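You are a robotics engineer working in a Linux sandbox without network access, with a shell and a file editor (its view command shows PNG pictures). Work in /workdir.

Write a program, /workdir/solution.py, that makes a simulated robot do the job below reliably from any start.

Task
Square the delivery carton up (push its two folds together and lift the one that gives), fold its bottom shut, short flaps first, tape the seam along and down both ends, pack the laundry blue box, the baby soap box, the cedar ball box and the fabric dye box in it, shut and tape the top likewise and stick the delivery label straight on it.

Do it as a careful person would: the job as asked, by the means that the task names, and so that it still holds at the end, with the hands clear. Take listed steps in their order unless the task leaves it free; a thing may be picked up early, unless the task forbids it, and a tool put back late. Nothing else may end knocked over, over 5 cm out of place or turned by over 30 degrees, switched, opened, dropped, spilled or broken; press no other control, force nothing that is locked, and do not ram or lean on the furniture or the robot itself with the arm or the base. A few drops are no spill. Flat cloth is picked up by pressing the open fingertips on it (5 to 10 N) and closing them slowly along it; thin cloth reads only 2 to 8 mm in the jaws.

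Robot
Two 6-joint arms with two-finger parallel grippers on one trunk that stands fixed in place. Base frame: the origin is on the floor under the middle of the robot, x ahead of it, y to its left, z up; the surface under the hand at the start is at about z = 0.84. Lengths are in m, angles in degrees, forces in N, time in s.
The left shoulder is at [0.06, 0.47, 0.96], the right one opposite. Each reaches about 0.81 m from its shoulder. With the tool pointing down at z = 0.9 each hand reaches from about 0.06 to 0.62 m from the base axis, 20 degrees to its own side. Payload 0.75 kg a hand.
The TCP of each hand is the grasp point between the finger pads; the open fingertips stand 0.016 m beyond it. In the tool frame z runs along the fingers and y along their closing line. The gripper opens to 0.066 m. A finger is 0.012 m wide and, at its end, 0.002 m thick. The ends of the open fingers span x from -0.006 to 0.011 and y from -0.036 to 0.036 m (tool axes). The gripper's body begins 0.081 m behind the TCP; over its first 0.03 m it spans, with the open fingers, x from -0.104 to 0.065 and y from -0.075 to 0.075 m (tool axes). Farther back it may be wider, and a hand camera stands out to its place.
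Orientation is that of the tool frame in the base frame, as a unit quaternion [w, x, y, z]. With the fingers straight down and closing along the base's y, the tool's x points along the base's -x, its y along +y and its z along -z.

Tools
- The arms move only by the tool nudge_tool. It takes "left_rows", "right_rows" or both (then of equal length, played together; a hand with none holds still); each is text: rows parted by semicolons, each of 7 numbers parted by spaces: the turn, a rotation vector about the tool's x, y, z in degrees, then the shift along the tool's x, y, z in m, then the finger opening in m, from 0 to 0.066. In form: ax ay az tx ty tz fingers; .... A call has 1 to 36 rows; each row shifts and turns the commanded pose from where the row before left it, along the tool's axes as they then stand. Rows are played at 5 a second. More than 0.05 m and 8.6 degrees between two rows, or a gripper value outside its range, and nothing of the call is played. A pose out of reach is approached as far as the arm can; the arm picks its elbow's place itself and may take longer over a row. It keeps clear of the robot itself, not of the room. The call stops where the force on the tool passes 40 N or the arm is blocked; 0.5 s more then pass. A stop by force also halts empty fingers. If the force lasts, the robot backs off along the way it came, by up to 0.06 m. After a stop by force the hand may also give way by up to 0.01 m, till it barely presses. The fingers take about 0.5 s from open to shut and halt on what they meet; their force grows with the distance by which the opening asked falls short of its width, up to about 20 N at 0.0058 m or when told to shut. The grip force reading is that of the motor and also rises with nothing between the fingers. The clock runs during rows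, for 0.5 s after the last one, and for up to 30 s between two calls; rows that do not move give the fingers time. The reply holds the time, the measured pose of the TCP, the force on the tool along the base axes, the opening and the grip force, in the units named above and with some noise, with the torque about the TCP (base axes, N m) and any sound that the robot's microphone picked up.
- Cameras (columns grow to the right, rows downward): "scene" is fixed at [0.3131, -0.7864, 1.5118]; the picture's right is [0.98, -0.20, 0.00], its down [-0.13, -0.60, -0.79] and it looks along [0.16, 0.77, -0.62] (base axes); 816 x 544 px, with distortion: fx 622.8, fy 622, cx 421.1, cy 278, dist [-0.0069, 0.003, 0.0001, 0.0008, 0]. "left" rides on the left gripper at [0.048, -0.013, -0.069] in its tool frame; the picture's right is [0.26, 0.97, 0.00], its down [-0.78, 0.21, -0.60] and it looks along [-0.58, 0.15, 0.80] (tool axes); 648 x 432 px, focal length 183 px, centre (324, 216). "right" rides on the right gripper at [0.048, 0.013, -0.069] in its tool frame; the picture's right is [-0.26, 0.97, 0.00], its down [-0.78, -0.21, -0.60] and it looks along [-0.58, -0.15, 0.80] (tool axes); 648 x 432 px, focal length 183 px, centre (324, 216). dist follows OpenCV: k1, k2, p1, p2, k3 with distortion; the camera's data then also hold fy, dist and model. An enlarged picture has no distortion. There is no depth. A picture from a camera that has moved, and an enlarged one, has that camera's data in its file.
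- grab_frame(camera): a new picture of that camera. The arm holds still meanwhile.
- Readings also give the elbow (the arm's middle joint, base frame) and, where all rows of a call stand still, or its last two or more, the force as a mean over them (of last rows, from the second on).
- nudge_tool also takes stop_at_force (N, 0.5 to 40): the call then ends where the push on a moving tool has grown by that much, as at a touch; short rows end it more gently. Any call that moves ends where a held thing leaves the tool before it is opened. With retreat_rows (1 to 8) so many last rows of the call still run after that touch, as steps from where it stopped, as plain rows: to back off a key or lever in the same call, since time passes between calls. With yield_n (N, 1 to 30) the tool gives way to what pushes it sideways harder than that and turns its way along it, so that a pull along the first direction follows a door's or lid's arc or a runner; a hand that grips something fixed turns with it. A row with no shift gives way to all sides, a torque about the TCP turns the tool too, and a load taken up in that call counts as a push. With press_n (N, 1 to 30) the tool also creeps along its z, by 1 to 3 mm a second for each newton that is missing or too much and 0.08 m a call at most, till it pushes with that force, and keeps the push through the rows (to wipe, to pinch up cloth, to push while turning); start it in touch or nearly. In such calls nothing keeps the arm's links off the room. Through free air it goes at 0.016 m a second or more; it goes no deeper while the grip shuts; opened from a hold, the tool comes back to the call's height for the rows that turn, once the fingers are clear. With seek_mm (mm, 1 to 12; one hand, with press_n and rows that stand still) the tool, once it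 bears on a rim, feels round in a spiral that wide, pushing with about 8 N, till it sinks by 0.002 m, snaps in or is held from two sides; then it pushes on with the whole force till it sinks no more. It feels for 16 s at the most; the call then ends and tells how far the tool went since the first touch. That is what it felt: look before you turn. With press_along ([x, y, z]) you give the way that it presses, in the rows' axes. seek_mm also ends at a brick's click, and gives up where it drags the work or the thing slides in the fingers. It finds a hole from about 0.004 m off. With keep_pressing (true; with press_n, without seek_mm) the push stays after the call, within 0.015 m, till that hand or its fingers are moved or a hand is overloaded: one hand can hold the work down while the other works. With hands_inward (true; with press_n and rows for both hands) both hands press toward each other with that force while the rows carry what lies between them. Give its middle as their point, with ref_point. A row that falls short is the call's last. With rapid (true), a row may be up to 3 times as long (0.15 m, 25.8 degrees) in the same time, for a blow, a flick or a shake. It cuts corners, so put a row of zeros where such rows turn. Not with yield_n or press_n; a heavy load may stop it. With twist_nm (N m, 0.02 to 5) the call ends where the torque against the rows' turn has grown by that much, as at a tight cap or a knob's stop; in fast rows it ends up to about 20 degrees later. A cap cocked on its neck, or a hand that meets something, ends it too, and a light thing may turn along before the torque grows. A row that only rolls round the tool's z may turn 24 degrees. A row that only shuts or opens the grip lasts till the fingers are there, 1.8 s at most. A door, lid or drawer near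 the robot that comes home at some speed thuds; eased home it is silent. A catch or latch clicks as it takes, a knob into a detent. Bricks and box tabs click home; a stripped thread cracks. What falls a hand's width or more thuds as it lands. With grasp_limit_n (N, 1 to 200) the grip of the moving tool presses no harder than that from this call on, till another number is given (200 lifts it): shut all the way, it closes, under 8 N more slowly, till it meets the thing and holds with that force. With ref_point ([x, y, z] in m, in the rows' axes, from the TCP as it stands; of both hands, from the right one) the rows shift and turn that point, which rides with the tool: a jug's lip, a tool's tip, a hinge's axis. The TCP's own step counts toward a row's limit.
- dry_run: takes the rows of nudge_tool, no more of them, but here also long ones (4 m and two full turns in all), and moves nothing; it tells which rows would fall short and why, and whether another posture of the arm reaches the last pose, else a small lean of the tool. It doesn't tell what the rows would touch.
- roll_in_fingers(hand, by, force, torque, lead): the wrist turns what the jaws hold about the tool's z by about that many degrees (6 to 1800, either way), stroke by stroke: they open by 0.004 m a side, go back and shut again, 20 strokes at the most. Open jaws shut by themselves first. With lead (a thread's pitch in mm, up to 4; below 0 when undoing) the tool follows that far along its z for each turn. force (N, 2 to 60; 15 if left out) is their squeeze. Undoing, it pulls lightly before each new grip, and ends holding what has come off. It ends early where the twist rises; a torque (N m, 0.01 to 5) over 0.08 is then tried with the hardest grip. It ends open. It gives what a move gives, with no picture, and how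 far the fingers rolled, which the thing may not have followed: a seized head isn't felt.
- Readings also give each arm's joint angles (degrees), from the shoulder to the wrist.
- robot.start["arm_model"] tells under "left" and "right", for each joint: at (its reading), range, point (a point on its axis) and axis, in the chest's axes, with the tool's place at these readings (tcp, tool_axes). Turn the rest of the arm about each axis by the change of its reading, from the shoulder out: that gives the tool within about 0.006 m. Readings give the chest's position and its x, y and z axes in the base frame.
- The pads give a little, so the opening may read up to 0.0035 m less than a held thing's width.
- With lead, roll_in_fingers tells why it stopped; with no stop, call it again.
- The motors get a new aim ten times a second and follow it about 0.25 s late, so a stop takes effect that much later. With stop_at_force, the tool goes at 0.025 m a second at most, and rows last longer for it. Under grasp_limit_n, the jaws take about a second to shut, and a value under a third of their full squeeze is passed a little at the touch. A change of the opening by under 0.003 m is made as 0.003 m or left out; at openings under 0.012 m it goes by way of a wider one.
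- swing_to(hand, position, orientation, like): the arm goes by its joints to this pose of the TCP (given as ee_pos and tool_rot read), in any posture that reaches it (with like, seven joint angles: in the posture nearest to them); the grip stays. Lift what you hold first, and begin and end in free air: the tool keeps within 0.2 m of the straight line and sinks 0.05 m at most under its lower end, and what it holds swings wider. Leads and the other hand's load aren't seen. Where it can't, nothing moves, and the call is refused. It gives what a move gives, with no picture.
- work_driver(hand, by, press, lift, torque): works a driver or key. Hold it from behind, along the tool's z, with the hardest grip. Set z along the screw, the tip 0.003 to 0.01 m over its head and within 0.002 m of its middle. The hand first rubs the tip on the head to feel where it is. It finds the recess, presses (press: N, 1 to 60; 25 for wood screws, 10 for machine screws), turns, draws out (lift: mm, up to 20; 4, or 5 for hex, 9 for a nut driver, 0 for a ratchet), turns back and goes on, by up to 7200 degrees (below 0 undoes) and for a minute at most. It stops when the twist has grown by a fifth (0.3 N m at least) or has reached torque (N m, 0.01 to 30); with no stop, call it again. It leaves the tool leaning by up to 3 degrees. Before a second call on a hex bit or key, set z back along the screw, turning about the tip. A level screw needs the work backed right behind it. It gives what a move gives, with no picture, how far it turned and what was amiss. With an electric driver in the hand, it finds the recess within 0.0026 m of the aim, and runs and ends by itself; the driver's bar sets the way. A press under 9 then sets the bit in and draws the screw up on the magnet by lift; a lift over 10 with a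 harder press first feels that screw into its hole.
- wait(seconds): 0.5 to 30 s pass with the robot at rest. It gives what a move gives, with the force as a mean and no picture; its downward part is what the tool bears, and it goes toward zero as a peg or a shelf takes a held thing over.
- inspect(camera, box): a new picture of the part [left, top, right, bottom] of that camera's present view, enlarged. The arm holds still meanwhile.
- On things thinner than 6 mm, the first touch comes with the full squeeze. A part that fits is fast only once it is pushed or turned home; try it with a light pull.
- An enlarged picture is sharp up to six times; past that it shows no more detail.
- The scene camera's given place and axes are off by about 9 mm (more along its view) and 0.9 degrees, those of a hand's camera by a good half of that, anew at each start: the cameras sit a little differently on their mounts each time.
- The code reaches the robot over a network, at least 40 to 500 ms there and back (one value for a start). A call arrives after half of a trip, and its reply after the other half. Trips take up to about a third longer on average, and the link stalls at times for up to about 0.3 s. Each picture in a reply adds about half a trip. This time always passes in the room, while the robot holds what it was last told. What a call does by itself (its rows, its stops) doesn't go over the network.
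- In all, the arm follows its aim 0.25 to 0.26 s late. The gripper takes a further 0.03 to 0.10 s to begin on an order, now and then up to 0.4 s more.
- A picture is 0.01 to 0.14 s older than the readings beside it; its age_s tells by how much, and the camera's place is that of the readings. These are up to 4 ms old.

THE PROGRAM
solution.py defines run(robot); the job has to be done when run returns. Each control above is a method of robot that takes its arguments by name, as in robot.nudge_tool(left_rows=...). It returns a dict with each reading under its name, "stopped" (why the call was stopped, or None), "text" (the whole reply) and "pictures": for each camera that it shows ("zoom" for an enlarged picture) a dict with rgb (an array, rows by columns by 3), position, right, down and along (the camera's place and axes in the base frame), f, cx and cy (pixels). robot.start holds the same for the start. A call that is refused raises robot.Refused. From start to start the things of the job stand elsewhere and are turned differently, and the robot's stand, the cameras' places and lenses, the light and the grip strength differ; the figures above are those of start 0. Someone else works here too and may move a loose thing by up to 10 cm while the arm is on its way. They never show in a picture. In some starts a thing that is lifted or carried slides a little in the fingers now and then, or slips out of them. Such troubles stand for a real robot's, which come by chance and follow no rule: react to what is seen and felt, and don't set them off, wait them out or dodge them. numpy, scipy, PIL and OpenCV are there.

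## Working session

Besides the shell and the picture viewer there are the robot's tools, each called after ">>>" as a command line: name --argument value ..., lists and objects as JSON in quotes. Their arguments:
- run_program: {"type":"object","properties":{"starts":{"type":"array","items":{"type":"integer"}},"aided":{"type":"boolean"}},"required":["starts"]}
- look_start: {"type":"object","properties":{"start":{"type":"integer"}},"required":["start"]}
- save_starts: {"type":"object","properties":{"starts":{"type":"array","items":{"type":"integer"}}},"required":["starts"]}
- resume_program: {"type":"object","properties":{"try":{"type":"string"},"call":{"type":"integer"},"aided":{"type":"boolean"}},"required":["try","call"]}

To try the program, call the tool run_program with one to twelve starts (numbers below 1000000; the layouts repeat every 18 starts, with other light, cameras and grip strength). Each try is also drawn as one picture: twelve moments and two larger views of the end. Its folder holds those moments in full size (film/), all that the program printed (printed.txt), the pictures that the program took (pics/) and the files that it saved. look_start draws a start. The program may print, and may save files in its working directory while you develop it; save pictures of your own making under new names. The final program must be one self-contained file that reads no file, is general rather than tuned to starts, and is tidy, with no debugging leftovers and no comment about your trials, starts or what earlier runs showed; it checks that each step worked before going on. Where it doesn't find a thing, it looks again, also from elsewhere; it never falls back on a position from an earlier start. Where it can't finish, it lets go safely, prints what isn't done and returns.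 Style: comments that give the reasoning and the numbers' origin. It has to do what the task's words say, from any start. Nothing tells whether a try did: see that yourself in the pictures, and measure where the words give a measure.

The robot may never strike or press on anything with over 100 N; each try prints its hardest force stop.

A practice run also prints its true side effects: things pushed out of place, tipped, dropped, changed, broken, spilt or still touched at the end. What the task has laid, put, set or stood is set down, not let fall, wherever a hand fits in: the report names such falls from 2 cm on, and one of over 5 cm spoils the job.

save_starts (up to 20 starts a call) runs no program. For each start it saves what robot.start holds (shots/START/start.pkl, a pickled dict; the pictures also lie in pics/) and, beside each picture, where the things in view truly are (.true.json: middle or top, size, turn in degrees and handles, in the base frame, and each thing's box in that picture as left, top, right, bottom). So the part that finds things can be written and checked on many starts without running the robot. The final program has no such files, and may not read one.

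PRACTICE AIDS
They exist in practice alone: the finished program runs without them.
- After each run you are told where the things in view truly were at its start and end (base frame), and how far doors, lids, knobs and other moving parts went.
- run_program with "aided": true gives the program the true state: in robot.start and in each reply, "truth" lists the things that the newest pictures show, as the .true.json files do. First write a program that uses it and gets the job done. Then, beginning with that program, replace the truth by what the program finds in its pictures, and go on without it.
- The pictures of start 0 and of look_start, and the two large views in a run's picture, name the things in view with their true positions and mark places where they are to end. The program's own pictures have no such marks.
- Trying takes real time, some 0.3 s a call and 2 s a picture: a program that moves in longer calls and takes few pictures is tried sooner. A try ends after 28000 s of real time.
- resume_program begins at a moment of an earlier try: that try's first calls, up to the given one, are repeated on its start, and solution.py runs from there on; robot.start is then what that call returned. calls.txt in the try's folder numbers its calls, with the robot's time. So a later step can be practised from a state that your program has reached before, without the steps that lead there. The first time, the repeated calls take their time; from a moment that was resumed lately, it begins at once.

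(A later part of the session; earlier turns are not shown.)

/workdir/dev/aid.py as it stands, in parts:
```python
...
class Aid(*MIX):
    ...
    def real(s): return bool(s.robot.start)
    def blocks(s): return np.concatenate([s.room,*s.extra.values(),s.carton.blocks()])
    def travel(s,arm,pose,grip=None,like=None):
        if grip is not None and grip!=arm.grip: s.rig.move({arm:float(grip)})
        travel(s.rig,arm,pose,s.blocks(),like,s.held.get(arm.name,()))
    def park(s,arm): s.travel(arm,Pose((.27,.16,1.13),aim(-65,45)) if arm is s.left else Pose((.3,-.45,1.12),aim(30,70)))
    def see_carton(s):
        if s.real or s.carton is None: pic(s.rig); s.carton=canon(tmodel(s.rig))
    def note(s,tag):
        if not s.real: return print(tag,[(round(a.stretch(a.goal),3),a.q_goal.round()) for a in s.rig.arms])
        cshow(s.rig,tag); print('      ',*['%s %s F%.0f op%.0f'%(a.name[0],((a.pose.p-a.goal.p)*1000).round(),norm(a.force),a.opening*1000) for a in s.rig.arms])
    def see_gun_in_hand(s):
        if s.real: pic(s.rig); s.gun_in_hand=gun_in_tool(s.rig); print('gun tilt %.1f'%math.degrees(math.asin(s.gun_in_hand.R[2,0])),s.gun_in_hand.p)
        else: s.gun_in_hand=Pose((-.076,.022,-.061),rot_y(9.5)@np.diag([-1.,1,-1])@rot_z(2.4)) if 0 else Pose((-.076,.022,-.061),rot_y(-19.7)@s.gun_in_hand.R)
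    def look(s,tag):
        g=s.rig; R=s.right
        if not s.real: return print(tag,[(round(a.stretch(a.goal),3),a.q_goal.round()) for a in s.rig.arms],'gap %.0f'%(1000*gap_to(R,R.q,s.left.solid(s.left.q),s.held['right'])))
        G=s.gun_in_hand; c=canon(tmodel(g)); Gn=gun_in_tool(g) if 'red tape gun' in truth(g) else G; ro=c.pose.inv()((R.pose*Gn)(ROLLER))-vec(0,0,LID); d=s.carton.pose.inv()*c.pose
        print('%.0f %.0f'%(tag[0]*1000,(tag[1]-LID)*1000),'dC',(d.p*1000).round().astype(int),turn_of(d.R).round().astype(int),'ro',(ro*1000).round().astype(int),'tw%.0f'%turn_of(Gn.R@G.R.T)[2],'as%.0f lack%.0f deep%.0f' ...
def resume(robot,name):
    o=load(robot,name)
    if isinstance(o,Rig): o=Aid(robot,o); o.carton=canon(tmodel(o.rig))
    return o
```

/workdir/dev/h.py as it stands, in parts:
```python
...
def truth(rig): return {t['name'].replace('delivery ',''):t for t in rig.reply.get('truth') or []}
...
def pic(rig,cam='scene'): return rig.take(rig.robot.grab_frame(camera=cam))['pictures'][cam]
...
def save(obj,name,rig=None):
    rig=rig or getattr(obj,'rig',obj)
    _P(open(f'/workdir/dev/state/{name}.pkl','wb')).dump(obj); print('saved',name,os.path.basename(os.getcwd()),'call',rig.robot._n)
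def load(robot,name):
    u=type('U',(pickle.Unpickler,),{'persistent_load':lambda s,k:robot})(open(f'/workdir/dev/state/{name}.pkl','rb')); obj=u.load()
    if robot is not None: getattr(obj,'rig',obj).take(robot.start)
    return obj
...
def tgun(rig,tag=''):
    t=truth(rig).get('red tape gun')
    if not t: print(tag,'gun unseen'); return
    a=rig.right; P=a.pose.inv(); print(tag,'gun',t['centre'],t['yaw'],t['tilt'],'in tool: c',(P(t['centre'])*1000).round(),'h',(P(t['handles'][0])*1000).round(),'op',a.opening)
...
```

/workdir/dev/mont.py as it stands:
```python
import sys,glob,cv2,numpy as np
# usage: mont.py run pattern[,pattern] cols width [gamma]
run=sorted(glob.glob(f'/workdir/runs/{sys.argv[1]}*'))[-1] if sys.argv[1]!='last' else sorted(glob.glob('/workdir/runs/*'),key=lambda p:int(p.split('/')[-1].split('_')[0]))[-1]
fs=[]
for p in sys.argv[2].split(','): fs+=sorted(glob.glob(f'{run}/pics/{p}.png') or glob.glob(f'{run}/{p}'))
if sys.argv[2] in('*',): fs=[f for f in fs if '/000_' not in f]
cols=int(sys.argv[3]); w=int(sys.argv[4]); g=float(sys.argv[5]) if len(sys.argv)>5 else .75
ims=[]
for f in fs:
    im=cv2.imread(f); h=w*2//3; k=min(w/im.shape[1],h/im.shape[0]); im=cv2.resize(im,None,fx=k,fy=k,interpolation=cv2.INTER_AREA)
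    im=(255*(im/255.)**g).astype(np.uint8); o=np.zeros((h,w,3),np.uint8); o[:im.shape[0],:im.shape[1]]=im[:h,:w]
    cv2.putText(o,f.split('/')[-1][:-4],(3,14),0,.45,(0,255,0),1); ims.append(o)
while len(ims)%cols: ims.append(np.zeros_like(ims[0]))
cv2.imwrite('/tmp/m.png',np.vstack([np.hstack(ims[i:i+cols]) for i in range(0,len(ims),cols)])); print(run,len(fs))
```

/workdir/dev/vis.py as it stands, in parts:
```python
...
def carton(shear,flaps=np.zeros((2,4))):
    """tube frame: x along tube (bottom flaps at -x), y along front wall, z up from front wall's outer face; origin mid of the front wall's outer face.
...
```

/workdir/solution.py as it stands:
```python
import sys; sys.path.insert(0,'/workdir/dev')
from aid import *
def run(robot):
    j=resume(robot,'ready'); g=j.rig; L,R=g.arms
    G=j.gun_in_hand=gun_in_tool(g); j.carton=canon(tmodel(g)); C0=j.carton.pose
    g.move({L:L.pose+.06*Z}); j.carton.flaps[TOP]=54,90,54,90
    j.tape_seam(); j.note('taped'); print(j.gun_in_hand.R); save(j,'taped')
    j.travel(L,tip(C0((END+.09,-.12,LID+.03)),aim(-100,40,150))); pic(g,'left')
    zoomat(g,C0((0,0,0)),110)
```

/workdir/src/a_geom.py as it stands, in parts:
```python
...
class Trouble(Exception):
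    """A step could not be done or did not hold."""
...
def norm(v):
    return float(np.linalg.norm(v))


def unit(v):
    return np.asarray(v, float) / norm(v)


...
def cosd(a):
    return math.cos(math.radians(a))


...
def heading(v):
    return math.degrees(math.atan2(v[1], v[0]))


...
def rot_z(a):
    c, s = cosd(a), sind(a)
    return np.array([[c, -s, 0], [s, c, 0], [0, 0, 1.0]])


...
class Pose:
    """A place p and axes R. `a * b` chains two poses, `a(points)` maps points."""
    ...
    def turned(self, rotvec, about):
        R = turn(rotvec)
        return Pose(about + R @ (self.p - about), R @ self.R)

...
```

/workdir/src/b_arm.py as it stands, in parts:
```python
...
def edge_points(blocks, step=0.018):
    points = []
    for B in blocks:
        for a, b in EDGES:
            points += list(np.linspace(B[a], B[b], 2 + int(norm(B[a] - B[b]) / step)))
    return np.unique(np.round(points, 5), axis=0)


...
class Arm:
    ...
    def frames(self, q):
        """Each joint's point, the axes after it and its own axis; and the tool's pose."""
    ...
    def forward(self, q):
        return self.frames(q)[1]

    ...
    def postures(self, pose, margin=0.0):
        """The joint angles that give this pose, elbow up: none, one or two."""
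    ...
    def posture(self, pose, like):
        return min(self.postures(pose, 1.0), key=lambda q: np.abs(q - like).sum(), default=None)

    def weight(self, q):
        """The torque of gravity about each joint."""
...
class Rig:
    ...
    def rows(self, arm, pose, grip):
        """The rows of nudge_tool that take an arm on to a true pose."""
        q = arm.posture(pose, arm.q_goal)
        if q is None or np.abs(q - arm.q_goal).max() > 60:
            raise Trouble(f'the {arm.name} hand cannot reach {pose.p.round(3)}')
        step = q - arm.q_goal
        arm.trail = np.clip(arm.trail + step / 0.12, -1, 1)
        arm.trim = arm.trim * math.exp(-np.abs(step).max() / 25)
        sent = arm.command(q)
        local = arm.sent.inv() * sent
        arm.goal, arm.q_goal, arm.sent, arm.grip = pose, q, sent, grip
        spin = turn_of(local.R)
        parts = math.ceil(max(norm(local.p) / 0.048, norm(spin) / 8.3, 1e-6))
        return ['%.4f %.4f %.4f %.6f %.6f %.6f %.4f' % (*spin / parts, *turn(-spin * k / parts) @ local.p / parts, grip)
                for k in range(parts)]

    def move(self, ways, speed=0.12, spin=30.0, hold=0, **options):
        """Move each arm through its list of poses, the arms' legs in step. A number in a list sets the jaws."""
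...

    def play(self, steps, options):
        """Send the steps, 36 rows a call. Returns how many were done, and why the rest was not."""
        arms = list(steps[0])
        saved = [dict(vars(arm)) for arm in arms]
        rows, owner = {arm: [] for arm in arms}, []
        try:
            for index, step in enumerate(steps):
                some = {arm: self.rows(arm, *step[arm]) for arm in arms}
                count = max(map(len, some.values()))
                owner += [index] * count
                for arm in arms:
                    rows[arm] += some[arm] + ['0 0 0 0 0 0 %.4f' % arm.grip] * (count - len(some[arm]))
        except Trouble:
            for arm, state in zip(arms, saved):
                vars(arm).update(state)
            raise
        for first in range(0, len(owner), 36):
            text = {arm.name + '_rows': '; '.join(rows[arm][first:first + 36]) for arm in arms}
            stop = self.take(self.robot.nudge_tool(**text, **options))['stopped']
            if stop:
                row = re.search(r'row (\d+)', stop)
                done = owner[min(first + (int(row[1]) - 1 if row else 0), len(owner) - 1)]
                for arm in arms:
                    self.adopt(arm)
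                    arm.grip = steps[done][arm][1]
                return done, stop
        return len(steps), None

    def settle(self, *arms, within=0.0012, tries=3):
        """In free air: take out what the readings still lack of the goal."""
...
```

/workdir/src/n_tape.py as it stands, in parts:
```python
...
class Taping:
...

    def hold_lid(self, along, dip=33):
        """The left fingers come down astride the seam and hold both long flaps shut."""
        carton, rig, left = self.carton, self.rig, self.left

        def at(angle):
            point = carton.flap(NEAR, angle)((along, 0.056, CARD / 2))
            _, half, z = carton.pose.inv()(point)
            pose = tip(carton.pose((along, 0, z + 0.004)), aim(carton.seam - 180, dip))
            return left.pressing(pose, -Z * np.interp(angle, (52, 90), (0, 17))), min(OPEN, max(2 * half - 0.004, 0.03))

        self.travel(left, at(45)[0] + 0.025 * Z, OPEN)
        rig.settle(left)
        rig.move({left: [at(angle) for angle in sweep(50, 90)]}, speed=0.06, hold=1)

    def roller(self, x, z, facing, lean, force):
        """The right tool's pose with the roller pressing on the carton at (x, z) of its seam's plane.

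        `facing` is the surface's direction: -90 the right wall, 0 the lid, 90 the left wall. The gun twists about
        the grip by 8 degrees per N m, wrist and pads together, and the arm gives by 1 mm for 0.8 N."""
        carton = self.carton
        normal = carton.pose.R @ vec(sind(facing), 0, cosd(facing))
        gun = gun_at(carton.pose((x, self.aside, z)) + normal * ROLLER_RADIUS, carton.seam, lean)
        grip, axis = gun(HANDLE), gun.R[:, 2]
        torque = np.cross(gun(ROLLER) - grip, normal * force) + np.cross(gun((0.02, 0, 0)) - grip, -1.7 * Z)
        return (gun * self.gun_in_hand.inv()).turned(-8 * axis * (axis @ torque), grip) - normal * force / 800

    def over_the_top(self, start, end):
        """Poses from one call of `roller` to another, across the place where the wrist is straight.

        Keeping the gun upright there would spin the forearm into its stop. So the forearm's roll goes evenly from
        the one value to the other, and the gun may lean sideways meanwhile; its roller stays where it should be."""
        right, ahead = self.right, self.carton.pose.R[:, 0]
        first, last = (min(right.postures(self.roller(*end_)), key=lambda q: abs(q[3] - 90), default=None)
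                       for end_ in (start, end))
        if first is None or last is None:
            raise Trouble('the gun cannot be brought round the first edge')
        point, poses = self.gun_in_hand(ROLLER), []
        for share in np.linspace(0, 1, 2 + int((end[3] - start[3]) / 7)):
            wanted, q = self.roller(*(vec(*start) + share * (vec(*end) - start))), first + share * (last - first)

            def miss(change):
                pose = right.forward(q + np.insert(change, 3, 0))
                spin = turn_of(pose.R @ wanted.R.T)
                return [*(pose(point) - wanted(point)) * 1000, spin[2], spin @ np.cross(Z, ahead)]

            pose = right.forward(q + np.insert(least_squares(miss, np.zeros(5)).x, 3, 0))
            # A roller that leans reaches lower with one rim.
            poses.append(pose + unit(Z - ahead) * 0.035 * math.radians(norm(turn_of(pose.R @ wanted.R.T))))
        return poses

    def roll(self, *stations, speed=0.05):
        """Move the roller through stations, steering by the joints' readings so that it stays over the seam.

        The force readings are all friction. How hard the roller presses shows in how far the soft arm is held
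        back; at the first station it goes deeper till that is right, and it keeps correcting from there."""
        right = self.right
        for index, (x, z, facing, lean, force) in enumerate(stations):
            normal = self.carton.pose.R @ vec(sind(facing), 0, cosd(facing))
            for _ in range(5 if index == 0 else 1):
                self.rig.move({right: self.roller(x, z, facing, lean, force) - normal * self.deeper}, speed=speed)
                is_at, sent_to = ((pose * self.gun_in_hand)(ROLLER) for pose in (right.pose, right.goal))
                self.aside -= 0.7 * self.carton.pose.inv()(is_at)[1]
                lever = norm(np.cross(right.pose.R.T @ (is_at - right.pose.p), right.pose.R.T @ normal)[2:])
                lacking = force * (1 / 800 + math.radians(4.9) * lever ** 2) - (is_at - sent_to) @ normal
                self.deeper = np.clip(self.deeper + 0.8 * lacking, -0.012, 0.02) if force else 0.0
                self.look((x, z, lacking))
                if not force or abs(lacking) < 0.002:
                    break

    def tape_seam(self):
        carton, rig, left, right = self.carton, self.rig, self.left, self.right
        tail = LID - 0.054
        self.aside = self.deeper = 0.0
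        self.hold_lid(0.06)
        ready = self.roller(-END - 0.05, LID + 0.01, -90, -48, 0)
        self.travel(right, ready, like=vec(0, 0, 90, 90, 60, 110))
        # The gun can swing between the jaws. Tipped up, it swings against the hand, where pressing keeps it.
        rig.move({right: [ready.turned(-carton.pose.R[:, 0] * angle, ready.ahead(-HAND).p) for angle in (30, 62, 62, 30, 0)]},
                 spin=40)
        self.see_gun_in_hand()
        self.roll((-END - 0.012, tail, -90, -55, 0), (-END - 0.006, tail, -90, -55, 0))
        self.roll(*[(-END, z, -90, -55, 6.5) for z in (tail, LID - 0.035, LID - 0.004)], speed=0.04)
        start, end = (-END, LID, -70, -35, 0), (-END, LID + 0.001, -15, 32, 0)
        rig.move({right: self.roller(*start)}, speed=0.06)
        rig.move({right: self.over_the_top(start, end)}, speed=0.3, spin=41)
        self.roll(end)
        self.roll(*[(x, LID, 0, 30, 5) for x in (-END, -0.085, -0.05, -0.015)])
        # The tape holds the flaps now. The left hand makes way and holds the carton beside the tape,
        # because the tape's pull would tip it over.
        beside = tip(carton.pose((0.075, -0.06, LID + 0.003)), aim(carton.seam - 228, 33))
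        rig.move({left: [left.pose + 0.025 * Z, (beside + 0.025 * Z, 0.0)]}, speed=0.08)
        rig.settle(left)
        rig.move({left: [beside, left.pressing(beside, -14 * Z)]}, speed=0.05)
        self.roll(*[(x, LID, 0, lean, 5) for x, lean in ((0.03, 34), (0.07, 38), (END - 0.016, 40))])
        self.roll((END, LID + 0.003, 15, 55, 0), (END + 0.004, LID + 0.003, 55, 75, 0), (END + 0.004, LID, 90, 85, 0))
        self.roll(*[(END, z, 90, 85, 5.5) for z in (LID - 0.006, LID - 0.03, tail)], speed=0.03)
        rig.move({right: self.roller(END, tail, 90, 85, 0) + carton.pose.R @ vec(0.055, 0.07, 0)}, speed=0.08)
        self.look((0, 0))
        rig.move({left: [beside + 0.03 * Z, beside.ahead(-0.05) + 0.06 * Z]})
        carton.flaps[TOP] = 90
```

```bash
cd /workdir
python3 - <<'E'
s=open('/workdir/src/n_tape.py').read()
s=s.replace("        grip, axis = gun(HANDLE)","        gun = gun.turned(gun.R[:, 1] * -0.9 * force * cosd(lean - facing), gun(ROLLER))\n        grip, axis = gun(HANDLE)")
a=s.index("        # The gun can swing"); b=s.index("        self.see_gun_in_hand()")
s=s[:a]+s[b:]
s=s.replace("90, 85, 5.5)","90, 85, 5)")
open('/workdir/src/n_tape.py','w').write(s)
s=open('/workdir/dev/aid.py').read()
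a=s.index("        else: s.gun_in_hand=Pose"); b=s.index("    def look(")
s=s[:a]+s[b:]
s=s.replace("'g',((Gn.p-G.p)*1000).round().astype(int)","'piv%.1f beta%.1f'%(math.degrees(math.asin(Gn.R[2,0])),math.degrees(math.asin(-(c.pose.inv()*R.pose*Gn).R[1,0])))")
s+='''
LOG=[]
def logging(rig):
    take=rig.take
    def t(r):
        r=take(r)
        if 'left_torque' in r: LOG.append([(a.name,a.read.copy(),a.sent,a.told,vec(*r[a.name+'_contact_force']),vec(*r[a.name+'_torque'])) for a in rig.arms]); pickle.dump(LOG,open('log.pkl','wb'))
        return r
    rig.take=t
'''
open('/workdir/dev/aid.py','w').write(s)
E
sed -i 's/^    j.tape_seam(); j.note(.taped.); .*/    logging(g); j.tape_seam(); j.note("taped"); del g.take; save(j,"taped")/' solution.py; python3 dev/dry.py; rm -f log.pkl
```

```text
dry ok
```

>>> resume_program --try "061_start0" --call 123 --aided true

```text
start 0: the program crashed; ended at 260 s after 14 calls; force stops 0; side effects: pc carton back bottom is still touched; pc carton front bottom is still touched; pc gun is still touched; picture: runs/068_start0/film.png
truly, at the start (base frame, m): laundry blue box middle [0.439, 0.193, 0.869], turned -89.0 degrees; delivery carton inside top [0.4, -0.115, 0.918], turned -90.0 degrees; baby soap box middle [0.442, 0.083, 0.868], turned -89.0 degrees; cedar ball box middle [0.354, 0.191, 0.87], turned -89.0 degrees; fabric dye box middle [0.357, 0.081, 0.867], turned -89.0 degrees; delivery label middle [0.566, 0.141, 0.926], turned -89.0 degrees; delivery carton left bottom flap middle [0.36, -0.08, 0.848], turned to 0.0 degrees (shut 90.0, open 0.0); goods board middle [0.486, 0.139, 0.845], turned -89.0 degrees; delivery carton front bottom flap middle [0.356, -0.115, 0.842], turned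 to 0.0 degrees (shut 90.0, open 0.0); delivery carton left wall middle [0.445, -0.08, 0.848], turned to 2.0 degrees (shut 90.0, open 0.0); delivery carton back bottom flap middle [0.356, -0.265, 0.851], turned to 0.0 degrees (shut 90.0, open 0.0); label feeder middle [0.592, 0.142, 0.888], turned -89.0 degrees; delivery carton right bottom flap middle [0.36, -0.3, 0.844], turned to -0.0 degrees (shut 90.0, open 0.0); delivery carton back wall middle [0.445, -0.265, 0.851], turned to 178.0 degrees (shut 90.0, open 0.0); delivery carton left top flap middle [0.53, -0.08, 0.848], turned to 0.0 degrees (shut 90.0, open 0.0); delivery carton front top flap middle [0.534, -0.115, 0.842], turned to 0.0 degrees (shut 90.0, open 0.0)
truly, at the end (base frame, m): delivery carton middle [0.44, -0.149, 0.966], turned 124.0 degrees; laundry blue box middle [0.439, 0.193, 0.869], turned -89.0 degrees; delivery carton inside top [0.376, -0.192, 1.011], turned 124.0 degrees; baby soap box middle [0.442, 0.084, 0.868], turned -88.0 degrees; cedar ball box middle [0.354, 0.191, 0.87], turned -89.0 degrees; fabric dye box middle [0.357, 0.081, 0.867], turned -89.0 degrees; delivery label middle [0.566, 0.141, 0.926], turned -89.0 degrees; delivery carton right bottom flap middle [0.332, -0.129, 1.013], turned to 90.1 degrees (shut 90.0, open 0.0); delivery carton right wall middle [0.312, -0.097, 0.966], turned to 87.6 degrees (shut 90.0, open 0.0); delivery carton back bottom flap middle [0.341, -0.208, 1.017], turned to 90.3 degrees (shut 90.0, open 0.0); delivery carton front bottom flap middle [0.408, -0.17, 1.017], turned to 90.3 degrees (shut 90.0, open 0.0); red tape gun middle [0.512, -0.394, 1.108], turned 127.0 degrees; delivery carton back wall middle [0.309, -0.23, 0.966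], turned to 92.4 degrees (shut 90.0, open 0.0); delivery carton left bottom flap middle [0.417, -0.249, 1.013], turned to 90.2 degrees (shut 90.0, open 0.0); delivery carton back top flap middle [0.31, -0.23, 0.878], turned to 1.3 degrees (shut 90.0, open 0.0); delivery carton left wall middle [0.437, -0.282, 0.966], turned to 87.6 degrees (shut 90.0, open 0.0)
truly, parts that move: delivery carton left bottom flap turns from 90 (shut) to 0 (open) degrees: 0 at the start, 0 to 90.2 on the way, 90.2 at the end; delivery carton front bottom flap turns from 90 (shut) to 0 (open) degrees: 0 at the start, 0 to 90.3 on the way, 90.3 at the end; delivery carton left wall turns from 90 (shut) to 0 (open) degrees: 2 at the start, 2 to 87.7 on the way, 87.6 at the end; delivery carton back bottom flap turns from 90 (shut) to 0 (open) degrees: 0 at the start, 0 to 90.3 on the way, 90.3 at the end; delivery carton right bottom flap turns from 90 (shut) to 0 (open) degrees: -0 at the start, -0 to 90.1 on the way, 90.1 at the end; delivery carton back wall turns from 90 (shut) to 0 (open) degrees: 178 at the start, 92.3 to 178 on the way, 92.4 at the end; delivery carton left top flap turns from 90 (shut) to 0 (open) degrees: 0 at the start, 0 to 0 on the way, 0 at the end; delivery carton front top flap turns from 90 (shut) to 0 (open) degrees: 0 at the start, 0 to 0 on the way, 0 at the end
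gun tilt 11.4 [-0.075  0.022 -0.03 ]
-126 -54 dC [0 0 0] [0 0 0] ro [-137    5  -54] tw1 as-2 lack-2 deep0 piv10.8 beta-0.8
-120 -54 dC [0 0 0] [0 0 0] ro [-130    0  -56] tw1 as-1 lack-1 deep0 piv11.1 beta-0.5
-114 -54 dC [3 1 2] [0 2 0] ro [-127    2  -55] tw-0 as-1 lack-2 deep-2 piv10.7 beta-4.1 rip
-114 -54 dC [3 1 2] [0 2 0] ro [-128    1  -55] tw-0 as-1 lack-0 deep-2 piv11.3 beta-4.1
-114 -35 dC [3 0 2] [0 1 0] ro [-128   -2  -35] tw-0 as0 lack-0 deep-2 piv11.2 beta-4.2 rip
-114 -4 dC [0 0 0] [0 0 0] ro [-121   -1    5] tw-0 as1 lack3 deep0 piv11.2 beta-4.2 rip
Traceback (most recent call last):
  File "solution.py", line 7, in run
    logging(g); j.tape_seam(); j.note("taped"); del g.take; save(j,"taped")
                ~~~~~~~~~~~^^
  File "/workdir/src/n_tape.py", line 98, in tape_seam
    rig.move({right: self.over_the_top(start, end)}, speed=0.3, spin=41)
    ~~~~~~~~^^^^^^^^^^^^^^^^^^^^^^^^^^^^^^^^^^^^^^^^^^^^^^^^^^^^^^^^^^^^
  File "/workdir/src/b_arm.py", line 239, in move
    done, stop = self.play(steps, options)
                 ~~~~~~~~~^^^^^^^^^^^^^^^^
  File "/workdir/src/b_arm.py", line 255, in play
    some = {arm: self.rows(arm, *step[arm]) for arm in arms}
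                 ~~~~~~~~~^^^^^^^^^^^^^^^^^
  File "/workdir/src/b_arm.py", line 205, in rows
    raise Trouble(f'the {arm.name} hand cannot reach {pose.p.round(3)}')
a_geom.Trouble: the right hand cannot reach [ 0.428 -0.224  1.239]
```

```bash
cd /workdir; cat runs/068_start0/printed.txt | cut -c1-150 | head -12; cat > /tmp/t3.py <<'E'
import sys; sys.path.insert(0,'/workdir/dev')
from aid import *
LOG=pickle.load(open('/workdir/runs/068_start0/log.pkl','rb'))
for k,name in enumerate(('left','right')):
    a=Arm(name); D=[];T=[];Q=[]
    for e in LOG:
        _,read,sent,told,F,M=e[k]; qs=a.posture(sent,read)
        if qs is None or abs(read[4])<25: continue
        J,tool=a.frames(read); T.append([ax@(M+np.cross(told.p-p,F)) for p,_,ax in J]); D.append(read-qs); Q.append(a.weight(read))
    D,T,Q=map(np.array,(D,T,Q))
    for i in range(6):
        A=np.c_[T[:,i],Q[:,i],np.ones(len(T))]; c=np.linalg.lstsq(A,D[:,i],rcond=None)[0]; print(name,i,c,'res',(A@c-D[:,i]).std().round(2),'range T',T[:,i].min().round(2),T[:,i].max().round(2),'Q',Q[:,i].std().round(2))
E
python3 /tmp/t3.py; python3 dev/mont.py last '*_left,*zoom' 2 500 .7
```

```text
gun tilt 11.4 [-0.075  0.022 -0.03 ]
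-126 -54 dC [0 0 0] [0 0 0] ro [-137    5  -54] tw1 as-2 lack-2 deep0 piv10.8 beta-0.8
-120 -54 dC [0 0 0] [0 0 0] ro [-130    0  -56] tw1 as-1 lack-1 deep0 piv11.1 beta-0.5
-114 -54 dC [3 1 2] [0 2 0] ro [-127    2  -55] tw-0 as-1 lack-2 deep-2 piv10.7 beta-4.1 rip
-114 -54 dC [3 1 2] [0 2 0] ro [-128    1  -55] tw-0 as-1 lack-0 deep-2 piv11.3 beta-4.1
-114 -35 dC [3 0 2] [0 1 0] ro [-128   -2  -35] tw-0 as0 lack-0 deep-2 piv11.2 beta-4.2 rip
-114 -4 dC [0 0 0] [0 0 0] ro [-121   -1    5] tw-0 as1 lack3 deep0 piv11.2 beta-4.2 rip
Traceback (most recent call last):
left 0 [-1.336  0.    -0.125] res 0.73 range T -0.62 0.65 Q 0.0
left 1 [ -1.144  11.017 -78.523] res 0.0 range T -3.0 4.17 Q 0.38
left 2 [ -1.87   21.008 -76.114] res 0.0 range T -2.74 2.84 Q 0.06
left 3 [ 15.655 322.599  58.074] res 0.0 range T -0.31 0.18 Q 0.01
left 4 [   1.198  622.445 -384.213] res 0.0 range T -1.06 1.02 Q 0.02
left 5 [  100.1   -8780.661    55.678] res 0.0 range T -0.03 0.03 Q 0.0
right 0 [ 0.05   0.    -0.307] res 0.52 range T -2.74 0.36 Q 0.0
right 1 [ 0.346 -0.682  4.538] res 0.53 range T -0.6 6.79 Q 0.32
right 2 [-0.463 -6.229 20.677] res 1.81 range T -0.93 4.33 Q 0.14
right 3 [-0.173 37.41  21.267] res 0.89 range T -2.17 0.35 Q 0.02
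right 4 [-0.123  2.534  0.381] res 0.29 range T -2.79 0.45 Q 0.09
right 5 [  8.4   -64.839  -1.641] res 3.66 range T -0.83 -0.04 Q 0.01Traceback (most recent call last):
  File "/workdir/dev/mont.py", line 14, in <module>
    cv2.imwrite('/tmp/m.png',np.vstack([np.hstack(ims[i:i+cols]) for i in range(0,len(ims),cols)])); print(run,len(fs))
                             ~~~~~~~~~^^^^^^^^^^^^^^^^^^^^^^^^^^^^^^^^^^^^^^^^^^^^^^^^^^^^^^^^^^^^
    return _nx.concatenate(arrs, 0, dtype=dtype, casting=casting)
           ~~~~~~~~~~~~~~~^^^^^^^^^^^^^^^^^^^^^^^^^^^^^^^^^^^^^^^
ValueError: need at least one array to concatenate
```

View /tmp/m.png

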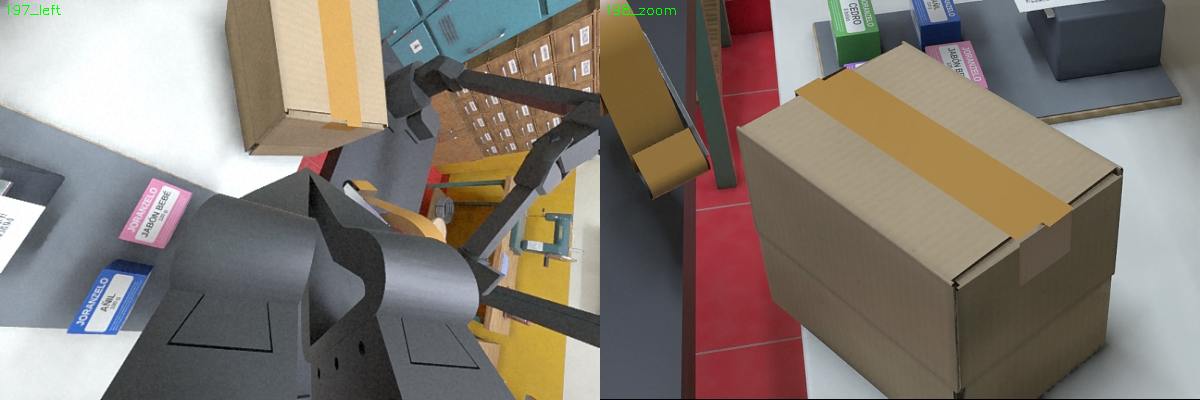

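```bash
cd /workdir; python3 - <<'E'
s=open('/workdir/src/b_arm.py').read()
s=s.replace('''        """The rows of nudge_tool that take an arm on to a true pose."""
        q = arm.posture(pose, arm.q_goal)
''','''        """The rows of nudge_tool that take an arm on to a true pose, or to a posture."""
        q, pose = (arm.posture(pose, arm.q_goal), pose) if isinstance(pose, Pose) else (pose, arm.forward(pose))
''')
s=s.replace('''    def play(self, steps, options):''','''    def follow(self, ways, **options):
        """Play postures, one a row: for ways on which a wrist goes straight, where poses would be ambiguous."""
        stop = self.play([{arm: (q, arm.grip) for arm, q in zip(ways, postures)} for postures in zip(*ways.values())],
                         options)[1]
        if stop:
            raise Trouble(f'a move was stopped: {stop}')

    def play(self, steps, options):''')
open('/workdir/src/b_arm.py','w').write(s)
s=open('/workdir/src/n_tape.py').read()
a=s.index("            pose = right.forward(q + np.insert(least"); b=s.index("    def roll(self")
s=s[:a]+'''            postures.append(q + np.insert(least_squares(miss, np.zeros(5)).x, 3, 0))
        return postures

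'''+s[b:]
s=s.replace("point, poses = self","point, postures = self").replace('"""Poses from one call','"""Postures from one call')
s=s.replace("                return [*(pose(point) - wanted(point)) * 1000, spin[2]","                clear = unit(Z - ahead) * 0.025 * math.radians(norm(spin))  # a roller that leans dips one rim\n                return [*(pose(point) - wanted(point) - clear) * 1000, spin[2]")
s=s.replace("rig.move({right: self.over_the_top(start, end)}, speed=0.3, spin=41)","rig.follow({right: self.over_the_top(start, end)})")
open('/workdir/src/n_tape.py','w').write(s)
E
python3 dev/dry.py; rm -f log.pkl
```

```text
dry ok
```

>>> resume_program --try "061_start0" --call 123 --aided true

```text
start 0: the program ran to its end; ended at 298 s after 37 calls; force stops 0; side effects: pc gun is still touched; picture: runs/069_start0/film.png
truly, at the start (base frame, m): laundry blue box middle [0.439, 0.193, 0.869], turned -89.0 degrees; delivery carton inside top [0.4, -0.115, 0.918], turned -90.0 degrees; baby soap box middle [0.442, 0.083, 0.868], turned -89.0 degrees; cedar ball box middle [0.354, 0.191, 0.87], turned -89.0 degrees; fabric dye box middle [0.357, 0.081, 0.867], turned -89.0 degrees; delivery label middle [0.566, 0.141, 0.926], turned -89.0 degrees; delivery carton left bottom flap middle [0.36, -0.08, 0.848], turned to 0.0 degrees (shut 90.0, open 0.0); goods board middle [0.486, 0.139, 0.845], turned -89.0 degrees; delivery carton front bottom flap middle [0.356, -0.115, 0.842], turned to 0.0 degrees (shut 90.0, open 0.0); delivery carton left wall middle [0.445, -0.08, 0.848], turned to 2.0 degrees (shut 90.0, open 0.0); delivery carton back bottom flap middle [0.356, -0.265, 0.851], turned to 0.0 degrees (shut 90.0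, open 0.0); label feeder middle [0.592, 0.142, 0.888], turned -89.0 degrees; delivery carton right bottom flap middle [0.36, -0.3, 0.844], turned to -0.0 degrees (shut 90.0, open 0.0); delivery carton back wall middle [0.445, -0.265, 0.851], turned to 178.0 degrees (shut 90.0, open 0.0); delivery carton left top flap middle [0.53, -0.08, 0.848], turned to 0.0 degrees (shut 90.0, open 0.0); delivery carton front top flap middle [0.534, -0.115, 0.842], turned to 0.0 degrees (shut 90.0, open 0.0)
truly, at the end (base frame, m): delivery carton middle [0.44, -0.149, 0.966], turned 124.0 degrees; laundry blue box middle [0.439, 0.193, 0.869], turned -89.0 degrees; delivery carton inside top [0.377, -0.192, 1.011], turned 124.0 degrees; baby soap box middle [0.442, 0.084, 0.868], turned -88.0 degrees; cedar ball box middle [0.354, 0.191, 0.87], turned -89.0 degrees; fabric dye box middle [0.357, 0.081, 0.867], turned -89.0 degrees; delivery label middle [0.566, 0.141, 0.926], turned -89.0 degrees; red tape gun middle [0.13, 0.033, 1.016], turned -64.0 degrees; delivery carton right wall middle [0.312, -0.097, 0.966], turned to 87.5 degrees (shut 90.0, open 0.0); delivery carton right bottom flap middle [0.332, -0.129, 1.013], turned to 90.0 degrees (shut 90.0, open 0.0); delivery carton front bottom flap middle [0.409, -0.17, 1.017], turned to 90.3 degrees (shut 90.0, open 0.0); delivery carton right top flap middle [0.312, -0.097, 0.882], turned to -0.0 degrees (shut 90.0, open 0.0); goods board middle [0.486, 0.139, 0.845], turned -89.0 degrees; delivery carton back bottom flap middle [0.341, -0.208, 1.017], turned to 90.1 degrees (shut 90.0, open 0.0); delivery carton front top flap middle [0.44, -0.149, 0.878], turned to 0.5 degrees (shut 90.0, open 0.0); label feeder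 middle [0.592, 0.142, 0.888], turned -89.0 degrees
truly, parts that move: delivery carton left bottom flap turns from 90 (shut) to 0 (open) degrees: 0 at the start, 0 to 90.2 on the way, 90 at the end; delivery carton front bottom flap turns from 90 (shut) to 0 (open) degrees: 0 at the start, 0 to 90.3 on the way, 90.3 at the end; delivery carton left wall turns from 90 (shut) to 0 (open) degrees: 2 at the start, 2 to 87.7 on the way, 87.5 at the end; delivery carton back bottom flap turns from 90 (shut) to 0 (open) degrees: 0 at the start, 0 to 90.3 on the way, 90.1 at the end; delivery carton right bottom flap turns from 90 (shut) to 0 (open) degrees: -0 at the start, -0 to 90.2 on the way, 90 at the end; delivery carton back wall turns from 90 (shut) to 0 (open) degrees: 178 at the start, 92.3 to 178 on the way, 92.5 at the end; delivery carton left top flap turns from 90 (shut) to 0 (open) degrees: 0 at the start, 0 to 0 on the way, 0 at the end; delivery carton front top flap turns from 90 (shut) to 0 (open) degrees: 0 at the start, 0 to 0.5 on the way, 0.5 at the end
gun tilt 11.0 [-0.075  0.022 -0.031]
-126 -54 dC [0 0 0] [0 0 0] ro [-139    3  -58] tw-0 as-2 lack-2 deep0 piv10.9 beta-0.4
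-120 -54 dC [0 0 0] [0 0 0] ro [-131   -2  -58] tw0 as-1 lack-1 deep0 piv11.2 beta-0.0
-114 -54 dC [2 0 2] [0 1 0] ro [-128   -1  -57] tw-1 as-1 lack-3 deep-2 piv11.2 beta-3.1
-114 -54 dC [2 0 2] [0 1 0] ro [-128   -1  -54] tw-0 as-1 lack-1 deep-3 piv11.2 beta-3.8
-114 -35 dC [2 0 1] [0 1 0] ro [-128    0  -35] tw-1 as-0 lack-1 deep-3 piv10.5 beta-4.6 rip
-114 -4 dC [1 0 1] [0 1 0] ro [-126   -1   -3] tw-1 as1 lack1 deep-2 piv10.8 beta-4.2 rip
-114 1 dC [0 0 0] [0 0 0] ro [-109   -4   14] tw1 as1 lack3 deep0 piv11.3 beta0.3
-114 0 dC [0 0 0] [0 0 0] ro [-108   -4   13] tw1 as3 lack-1 deep-1 piv10.6 beta-3.1
-85 0 dC [0 0 0] [0 0 0] ro [-84  -2  14] tw-0 as3 lack0 deep-1 piv10.8 beta-3.2 rip
-50 0 dC [0 0 0] [0 0 0] ro [-49  -1  14] tw0 as3 lack-0 deep-1 piv10.3 beta-3.7 rip
-15 0 dC [0 0 0] [0 0 0] ro [-14  -2  14] tw-1 as3 lack0 deep-1 piv10.6 beta-3.2 rip
30 0 dC [0 0 0] [0 0 0] ro [33 -1 14] tw0 as3 lack-1 deep-1 piv10.6 beta-3.2 rip, rip
70 0 dC [0 0 0] [0 0 0] ro [74 -4 14] tw-0 as4 lack-1 deep-2 piv10.7 beta-2.7 rip
98 0 dC [0 0 0] [0 0 0] ro [99 -2 14] tw-0 as5 lack-1 deep-3 piv10.4 beta-2.9 rip
114 3 dC [0 0 0] [0 0 0] ro [127   6   5] tw2 as0 lack7 deep0 piv10.3 beta-0.9
118 3 dC [0 0 0] [0 0 0] ro [133  -4  -3] tw2 as1 lack4 deep0 piv11.0 beta0.2
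118 0 dC [0 0 0] [0 0 0] ro [135  -1 -14] tw2 as1 lack-1 deep0 piv10.6 beta-0.2
114 -6 dC [0 0 0] [0 0 0] ro [126   1 -13] tw2 as1 lack3 deep3 piv10.3 beta-4.8
114 -6 dC [0 0 0] [0 0 0] ro [126   1 -13] tw2 as0 lack1 deep3 piv10.2 beta-4.8 rip
114 -30 dC [0 0 0] [0 0 0] ro [130  30 -40] tw2 as-0 lack2 deep5 piv2.6 beta-12.0
114 -54 dC [0 0 0] [0 0 0] ro [129  30 -60] tw2 as-0 lack1 deep6 piv2.6 beta-12.1
0 -52 dC [0 0 0] [0 0 0] ro [189  99 -69] tw2 as-0 lack0 deep6 piv2.4 beta-8.6 snap
taped n=35 C=[ 0.375 -0.189  0.966] s=124.2 tilt=0 sh=92 up=[90 90 90 90.] dn=[-2  1  1 -0.]
       l [0. 0. 2.] F7 op0 r [ 1. -2. -3.] F17 op14
saved taped 069_start0 call 35
```

```bash
cd /workdir; sed -i 's/068_start0/069_start0/; s/A=np.c_\[T\[:,i\],Q\[:,i\],np.ones(len(T))\]/A=np.c_[T[:,i],np.ones(len(T))]/; s/for k,name in enumerate((.left.,.right.)):/for k,name in [(1,"right")]:/' /tmp/t3.py; python3 /tmp/t3.py; python3 dev/mont.py last '*_left,*zoom' 2 500 .7
```

```text
right 0 [ 0.123 -0.071] res 0.41 range T -4.05 6.23 Q 0.0
right 1 [0.431 0.478] res 0.53 range T -1.76 6.01 Q 1.26
right 2 [-0.005  0.463] res 1.59 range T -2.22 4.36 Q 0.26
right 3 [ 0.523 -0.317] res 0.91 range T -1.97 2.1 Q 0.59
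right 4 [-0.076  0.152] res 0.49 range T -3.06 4.82 Q 0.25
right 5 [3.817 0.613] res 2.47 range T -0.81 0.6 Q 0.07
/workdir/runs/069_start0 2
```

View /tmp/m.png

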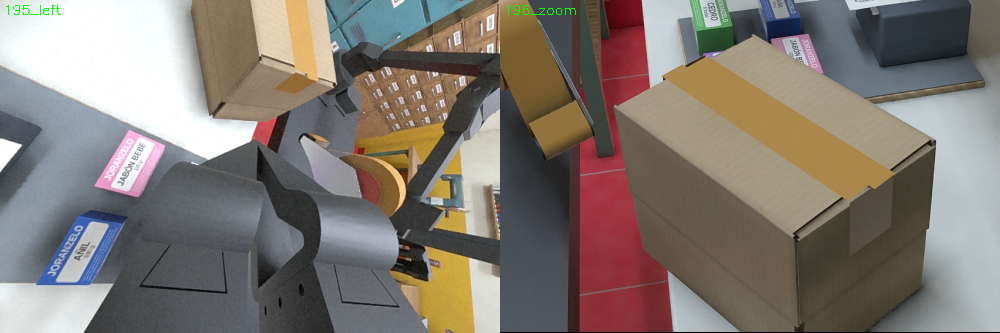

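```bash
cd /workdir
python3 - <<'E'
import pickle,glob,json
for s in range(18):
    T={}
    for f in glob.glob(f'/workdir/shots/{s}/pics/*.true.json'):
        d=json.load(open(f)); d=d if isinstance(d,list) else d.get('things',d)
        for t in d: T[t['name']]=t
    c=T['delivery carton']['centre']; o=[s,c[:2]]
    for n in ('red tape gun','tape gun board','gun board','goods board','delivery label','laundry blue box','baby soap box','cedar ball box','fabric dye box'):
        if n in T: t=T[n]; o.append('%s(%.0f,%.0f,%.0f)'%(n.split()[0],1000*(t['centre'][0]-c[0]),1000*(t['centre'][1]-c[1]-(-.075)),t['yaw']))
    print(*o)
print(sorted(k for k in T if 'carton' not in k))
E
```

```text
Traceback (most recent call last):
  File "<stdin>", line 7, in <module>
KeyError: 'delivery carton'
```

```bash
cd /workdir; ls shots/0 shots/0/pics; python3 - <<'E'
import pickle,glob,json
for s in range(18):
    T={}
    for f in glob.glob(f'/workdir/shots/{s}/**/*.true.json',recursive=True):
        d=json.load(open(f)); d=d if isinstance(d,list) else d.get('things',d)
        for t in d: T[t['name']]=t
    c=T['delivery carton inside']['top']; o=[s,c[:2]]
    for n in T:
        if 'carton' not in n and 'feeder' not in n: t=T[n]; o.append('%s(%.0f,%.0f,%.0f)'%(n.split()[-2][:4]+n.split()[-1][:2],1000*(t['centre'][0]-c[0]-.045),1000*(t['centre'][1]-c[1]+.075),t['yaw']))
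    print(*o[:2],*sorted(o[2:]))
E
```

```text
shots/0:
pics
start.pkl

shots/0/pics:
000_left.json
000_left.png
000_left.true.json
000_right.json
000_right.png
000_right.true.json
000_scene.json
000_scene.png
000_scene.true.json
0 [0.4, -0.115] ballbo(-91,381,-89) bluebo(-6,383,-89) delila(121,331,-89) dyebo(-88,271,-89) goodbo(41,329,-89) soapbo(-3,273,-89)
1 [0.4, -0.115] ballbo(-103,390,-90) bluebo(-18,389,-90) delila(107,333,-90) dyebo(-103,280,-90) goodbo(27,334,-90) soapbo(-18,279,-90)
2 [0.45, -0.065] ballbo(-91,390,-90) bluebo(-6,390,-90) delila(119,335,-90) dyebo(-91,280,-90) goodbo(39,335,-90) soapbo(-6,280,-90)
3 [0.4, -0.015] ballbo(-92,377,-90) bluebo(-7,377,-90) delila(119,323,-90) dyebo(-91,267,-90) goodbo(39,322,-90) soapbo(-6,267,-90)
4 [0.5, -0.165] ballbo(-95,390,-90) bluebo(-10,390,-90) delila(115,335,-90) dyebo(-95,280,-90) soapbo(-10,280,-90)
5 [0.4, -0.065] ballbo(-95,390,-90) bluebo(-10,390,-90) delila(115,335,-90) dyebo(-95,280,-90) goodbo(35,335,-90) soapbo(-10,280,-90)
6 [0.4, -0.015] ballbo(-93,374,-88) bluebo(-8,376,-88) delila(118,325,-88) dyebo(-91,264,-88) goodbo(38,323,-88) soapbo(-6,267,-88)
7 [0.4, -0.115] ballbo(-101,385,-91) bluebo(-16,384,-91) delila(109,327,-91) dyebo(-102,275,-91) goodbo(29,328,-91) soapbo(-17,274,-91)
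8 [0.4, -0.115] ballbo(-95,390,-90) bluebo(-10,390,-90) delila(115,335,-90) dyebo(-95,280,-90) goodbo(35,335,-90) soapbo(-10,280,-90)
9 [0.4, -0.115] ballbo(-96,385,-91) bluebo(-11,382,-91) delila(113,324,-91) dyebo(-98,275,-91) goodbo(33,326,-91) soapbo(-14,272,-91)
10 [0.45, -0.065] ballbo(-95,390,-90) bluebo(-10,390,-90) delila(115,335,-90) dyebo(-95,280,-90) goodbo(35,335,-90) soapbo(-10,280,-90)
11 [0.399, -0.066] ballbo(-98,383,-92) bluebo(-13,381,-92) delila(110,322,-92) dyebo(-101,273,-92) goodbo(30,324,-92) soapbo(-16,271,-92)
12 [0.4, -0.115] ballbo(-95,390,-90) bluebo(-10,390,-90) delila(115,335,-90) dyebo(-95,280,-90) goodbo(35,335,-90) soapbo(-10,280,-90)
13 [0.4, -0.115] ballbo(-95,390,-90) bluebo(-10,390,-90) delila(115,335,-90) dyebo(-95,280,-90) goodbo(35,335,-90) soapbo(-10,280,-90)
14 [0.45, -0.165] ballbo(-95,385,-91) bluebo(-10,383,-91) delila(114,326,-91) dyebo(-97,275,-91) soapbo(-12,273,-91)
15 [0.4, -0.065] ballbo(-93,388,-90) bluebo(-8,388,-90) delila(117,334,-90) dyebo(-93,278,-90) goodbo(37,333,-90) soapbo(-8,278,-90)
16 [0.4, -0.115] ballbo(-98,389,-92) bluebo(-13,386,-92) delila(109,326,-92) dyebo(-103,279,-92) goodbo(29,329,-92) soapbo(-18,276,-92)
17 [0.4, -0.115] ballbo(-95,390,-90) bluebo(-10,390,-90) delila(115,335,-90) dyebo(-95,280,-90) goodbo(35,335,-90) soapbo(-10,280,-90)
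```

```bash
cd /workdir; python3 - <<'E'
s=open('/workdir/src/n_tape.py').read()
s=s.replace("        gun = gun.turned(gun.R[:, 1] * -0.9 * force * cosd(lean - facing), gun(ROLLER))\n","")
s=s.replace('''    def hold_lid(''','''    def over_handle(self, gun, along, depth):
        """The right tool over the handle of the lying gun, its TCP that far below the handle's axis."""
        return Pose(gun((along, HANDLE[1], -depth)), aim(heading(gun.R[:, 0]), 90))

    def slide_gun(self, goal):
        """Take the lying gun's handle between the fingertips and slide it over its board."""
        rig, right = self.rig, self.right
        start, end = (self.over_handle(gun, -0.052, 0.004) for gun in (self.gun, goal))
        self.travel(right, start + 0.07 * Z, OPEN, like=vec(0, 0, 90, 0, 90, 0))
        rig.settle(right)
        rig.move({right: start}, speed=0.06)
        rig.settle(right)
        rig.move({right: 0.0}, hold=2)
        rig.move({right: end}, speed=0.06)
        rig.move({right: [0.05, end + 0.07 * Z]})
        self.gun = goal

    def take_gun(self):
        """Between the fingertips the gun would swing down. So its handle is drawn out over the table's edge and
        taken at the fingers' roots, where it lies against the hand."""
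        rig, right = self.rig, self.right
        short = self.gun(HANDLE)[0] - (self.table_edge - 0.022)
        if abs(short) > 0.006:
            self.slide_gun(self.gun - short * X)
            self.see_gun()
        deep = self.over_handle(self.gun, HANDLE[0], 0.053)
        self.travel(right, deep + 0.11 * Z, 0.05, like=vec(0, 0, 90, 0, 90, 0))
        rig.move({right: deep + 0.03 * Z}, speed=0.08)
        rig.settle(right)
        rig.move({right: deep}, speed=0.04)
        rig.settle(right, tries=1)
        rig.move({right: 0.0}, hold=3)
        self.gun_in_hand = deep.inv() * self.gun
        self.gun_place, self.gun = self.gun, None
        right.load = (0.2, self.gun_in_hand((0.02, 0, 0)))
        self.held['right'] = self.gun_in_hand(edge_points(GUN_BLOCKS, 0.03))
        rig.move({right: deep + 0.12 * Z}, speed=0.06)

    def lay_gun(self):
        rig, right = self.rig, self.right
        deep = self.over_handle(self.gun_place, HANDLE[0], 0.053)
        self.travel(right, deep + 0.1 * Z, like=vec(0, 0, 90, 0, 90, 0))
        rig.move({right: deep + 0.025 * Z}, speed=0.08)
        rig.settle(right)
        rig.move({right: deep}, speed=0.03)
        right.load, self.held['right'], self.gun = None, (), self.gun_place
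        rig.move({right: [0.05, deep + 0.11 * Z]}, speed=0.08)

    def hold_lid(''')
open('/workdir/src/n_tape.py','w').write(s)
s=open('/workdir/dev/aid.py').read()
s=s.replace("    def blocks(s): return np.concatenate([s.room,*s.extra.values(),s.carton.blocks()])","""    gun=Pose((.463,-.471,.88),rot_z(4)); table_edge=.27
    def blocks(s): return np.concatenate([s.room,s.carton.blocks()]+([s.gun(GUN_BLOCKS)] if s.gun else []))
    def see_gun(s):
        if s.real:
            t=truth(s.rig).get('red tape gun')
            if t: s.gun=Pose(t['centre'],rot_z(t['yaw']))
            print('gun',t and (t['centre'],t['yaw'],t['tilt']))""")
open('/workdir/dev/aid.py','w').write(s)
E
cat > solution.py <<'E'
import sys; sys.path.insert(0,'/workdir/dev')
from aid import *
def run(robot):
    j=resume(robot,'creased'); g=j.rig; L,R=g.arms; C0=j.carton.pose
    j.take_gun(); pic(g); tgun(g,'lifted'); print(j.gun_in_hand.p)
    j.tape_seam(); j.note("taped"); 
    j.travel(L,tip(C0((END+.09,-.12,LID+.03)),aim(-100,40,150))); pic(g,'left')
    j.park(L); j.lay_gun(); pic(g); j.see_gun(); j.park(R); j.see_carton(); save(j,"taped")
E
python3 dev/dry.py
```

```text
dry ok
```

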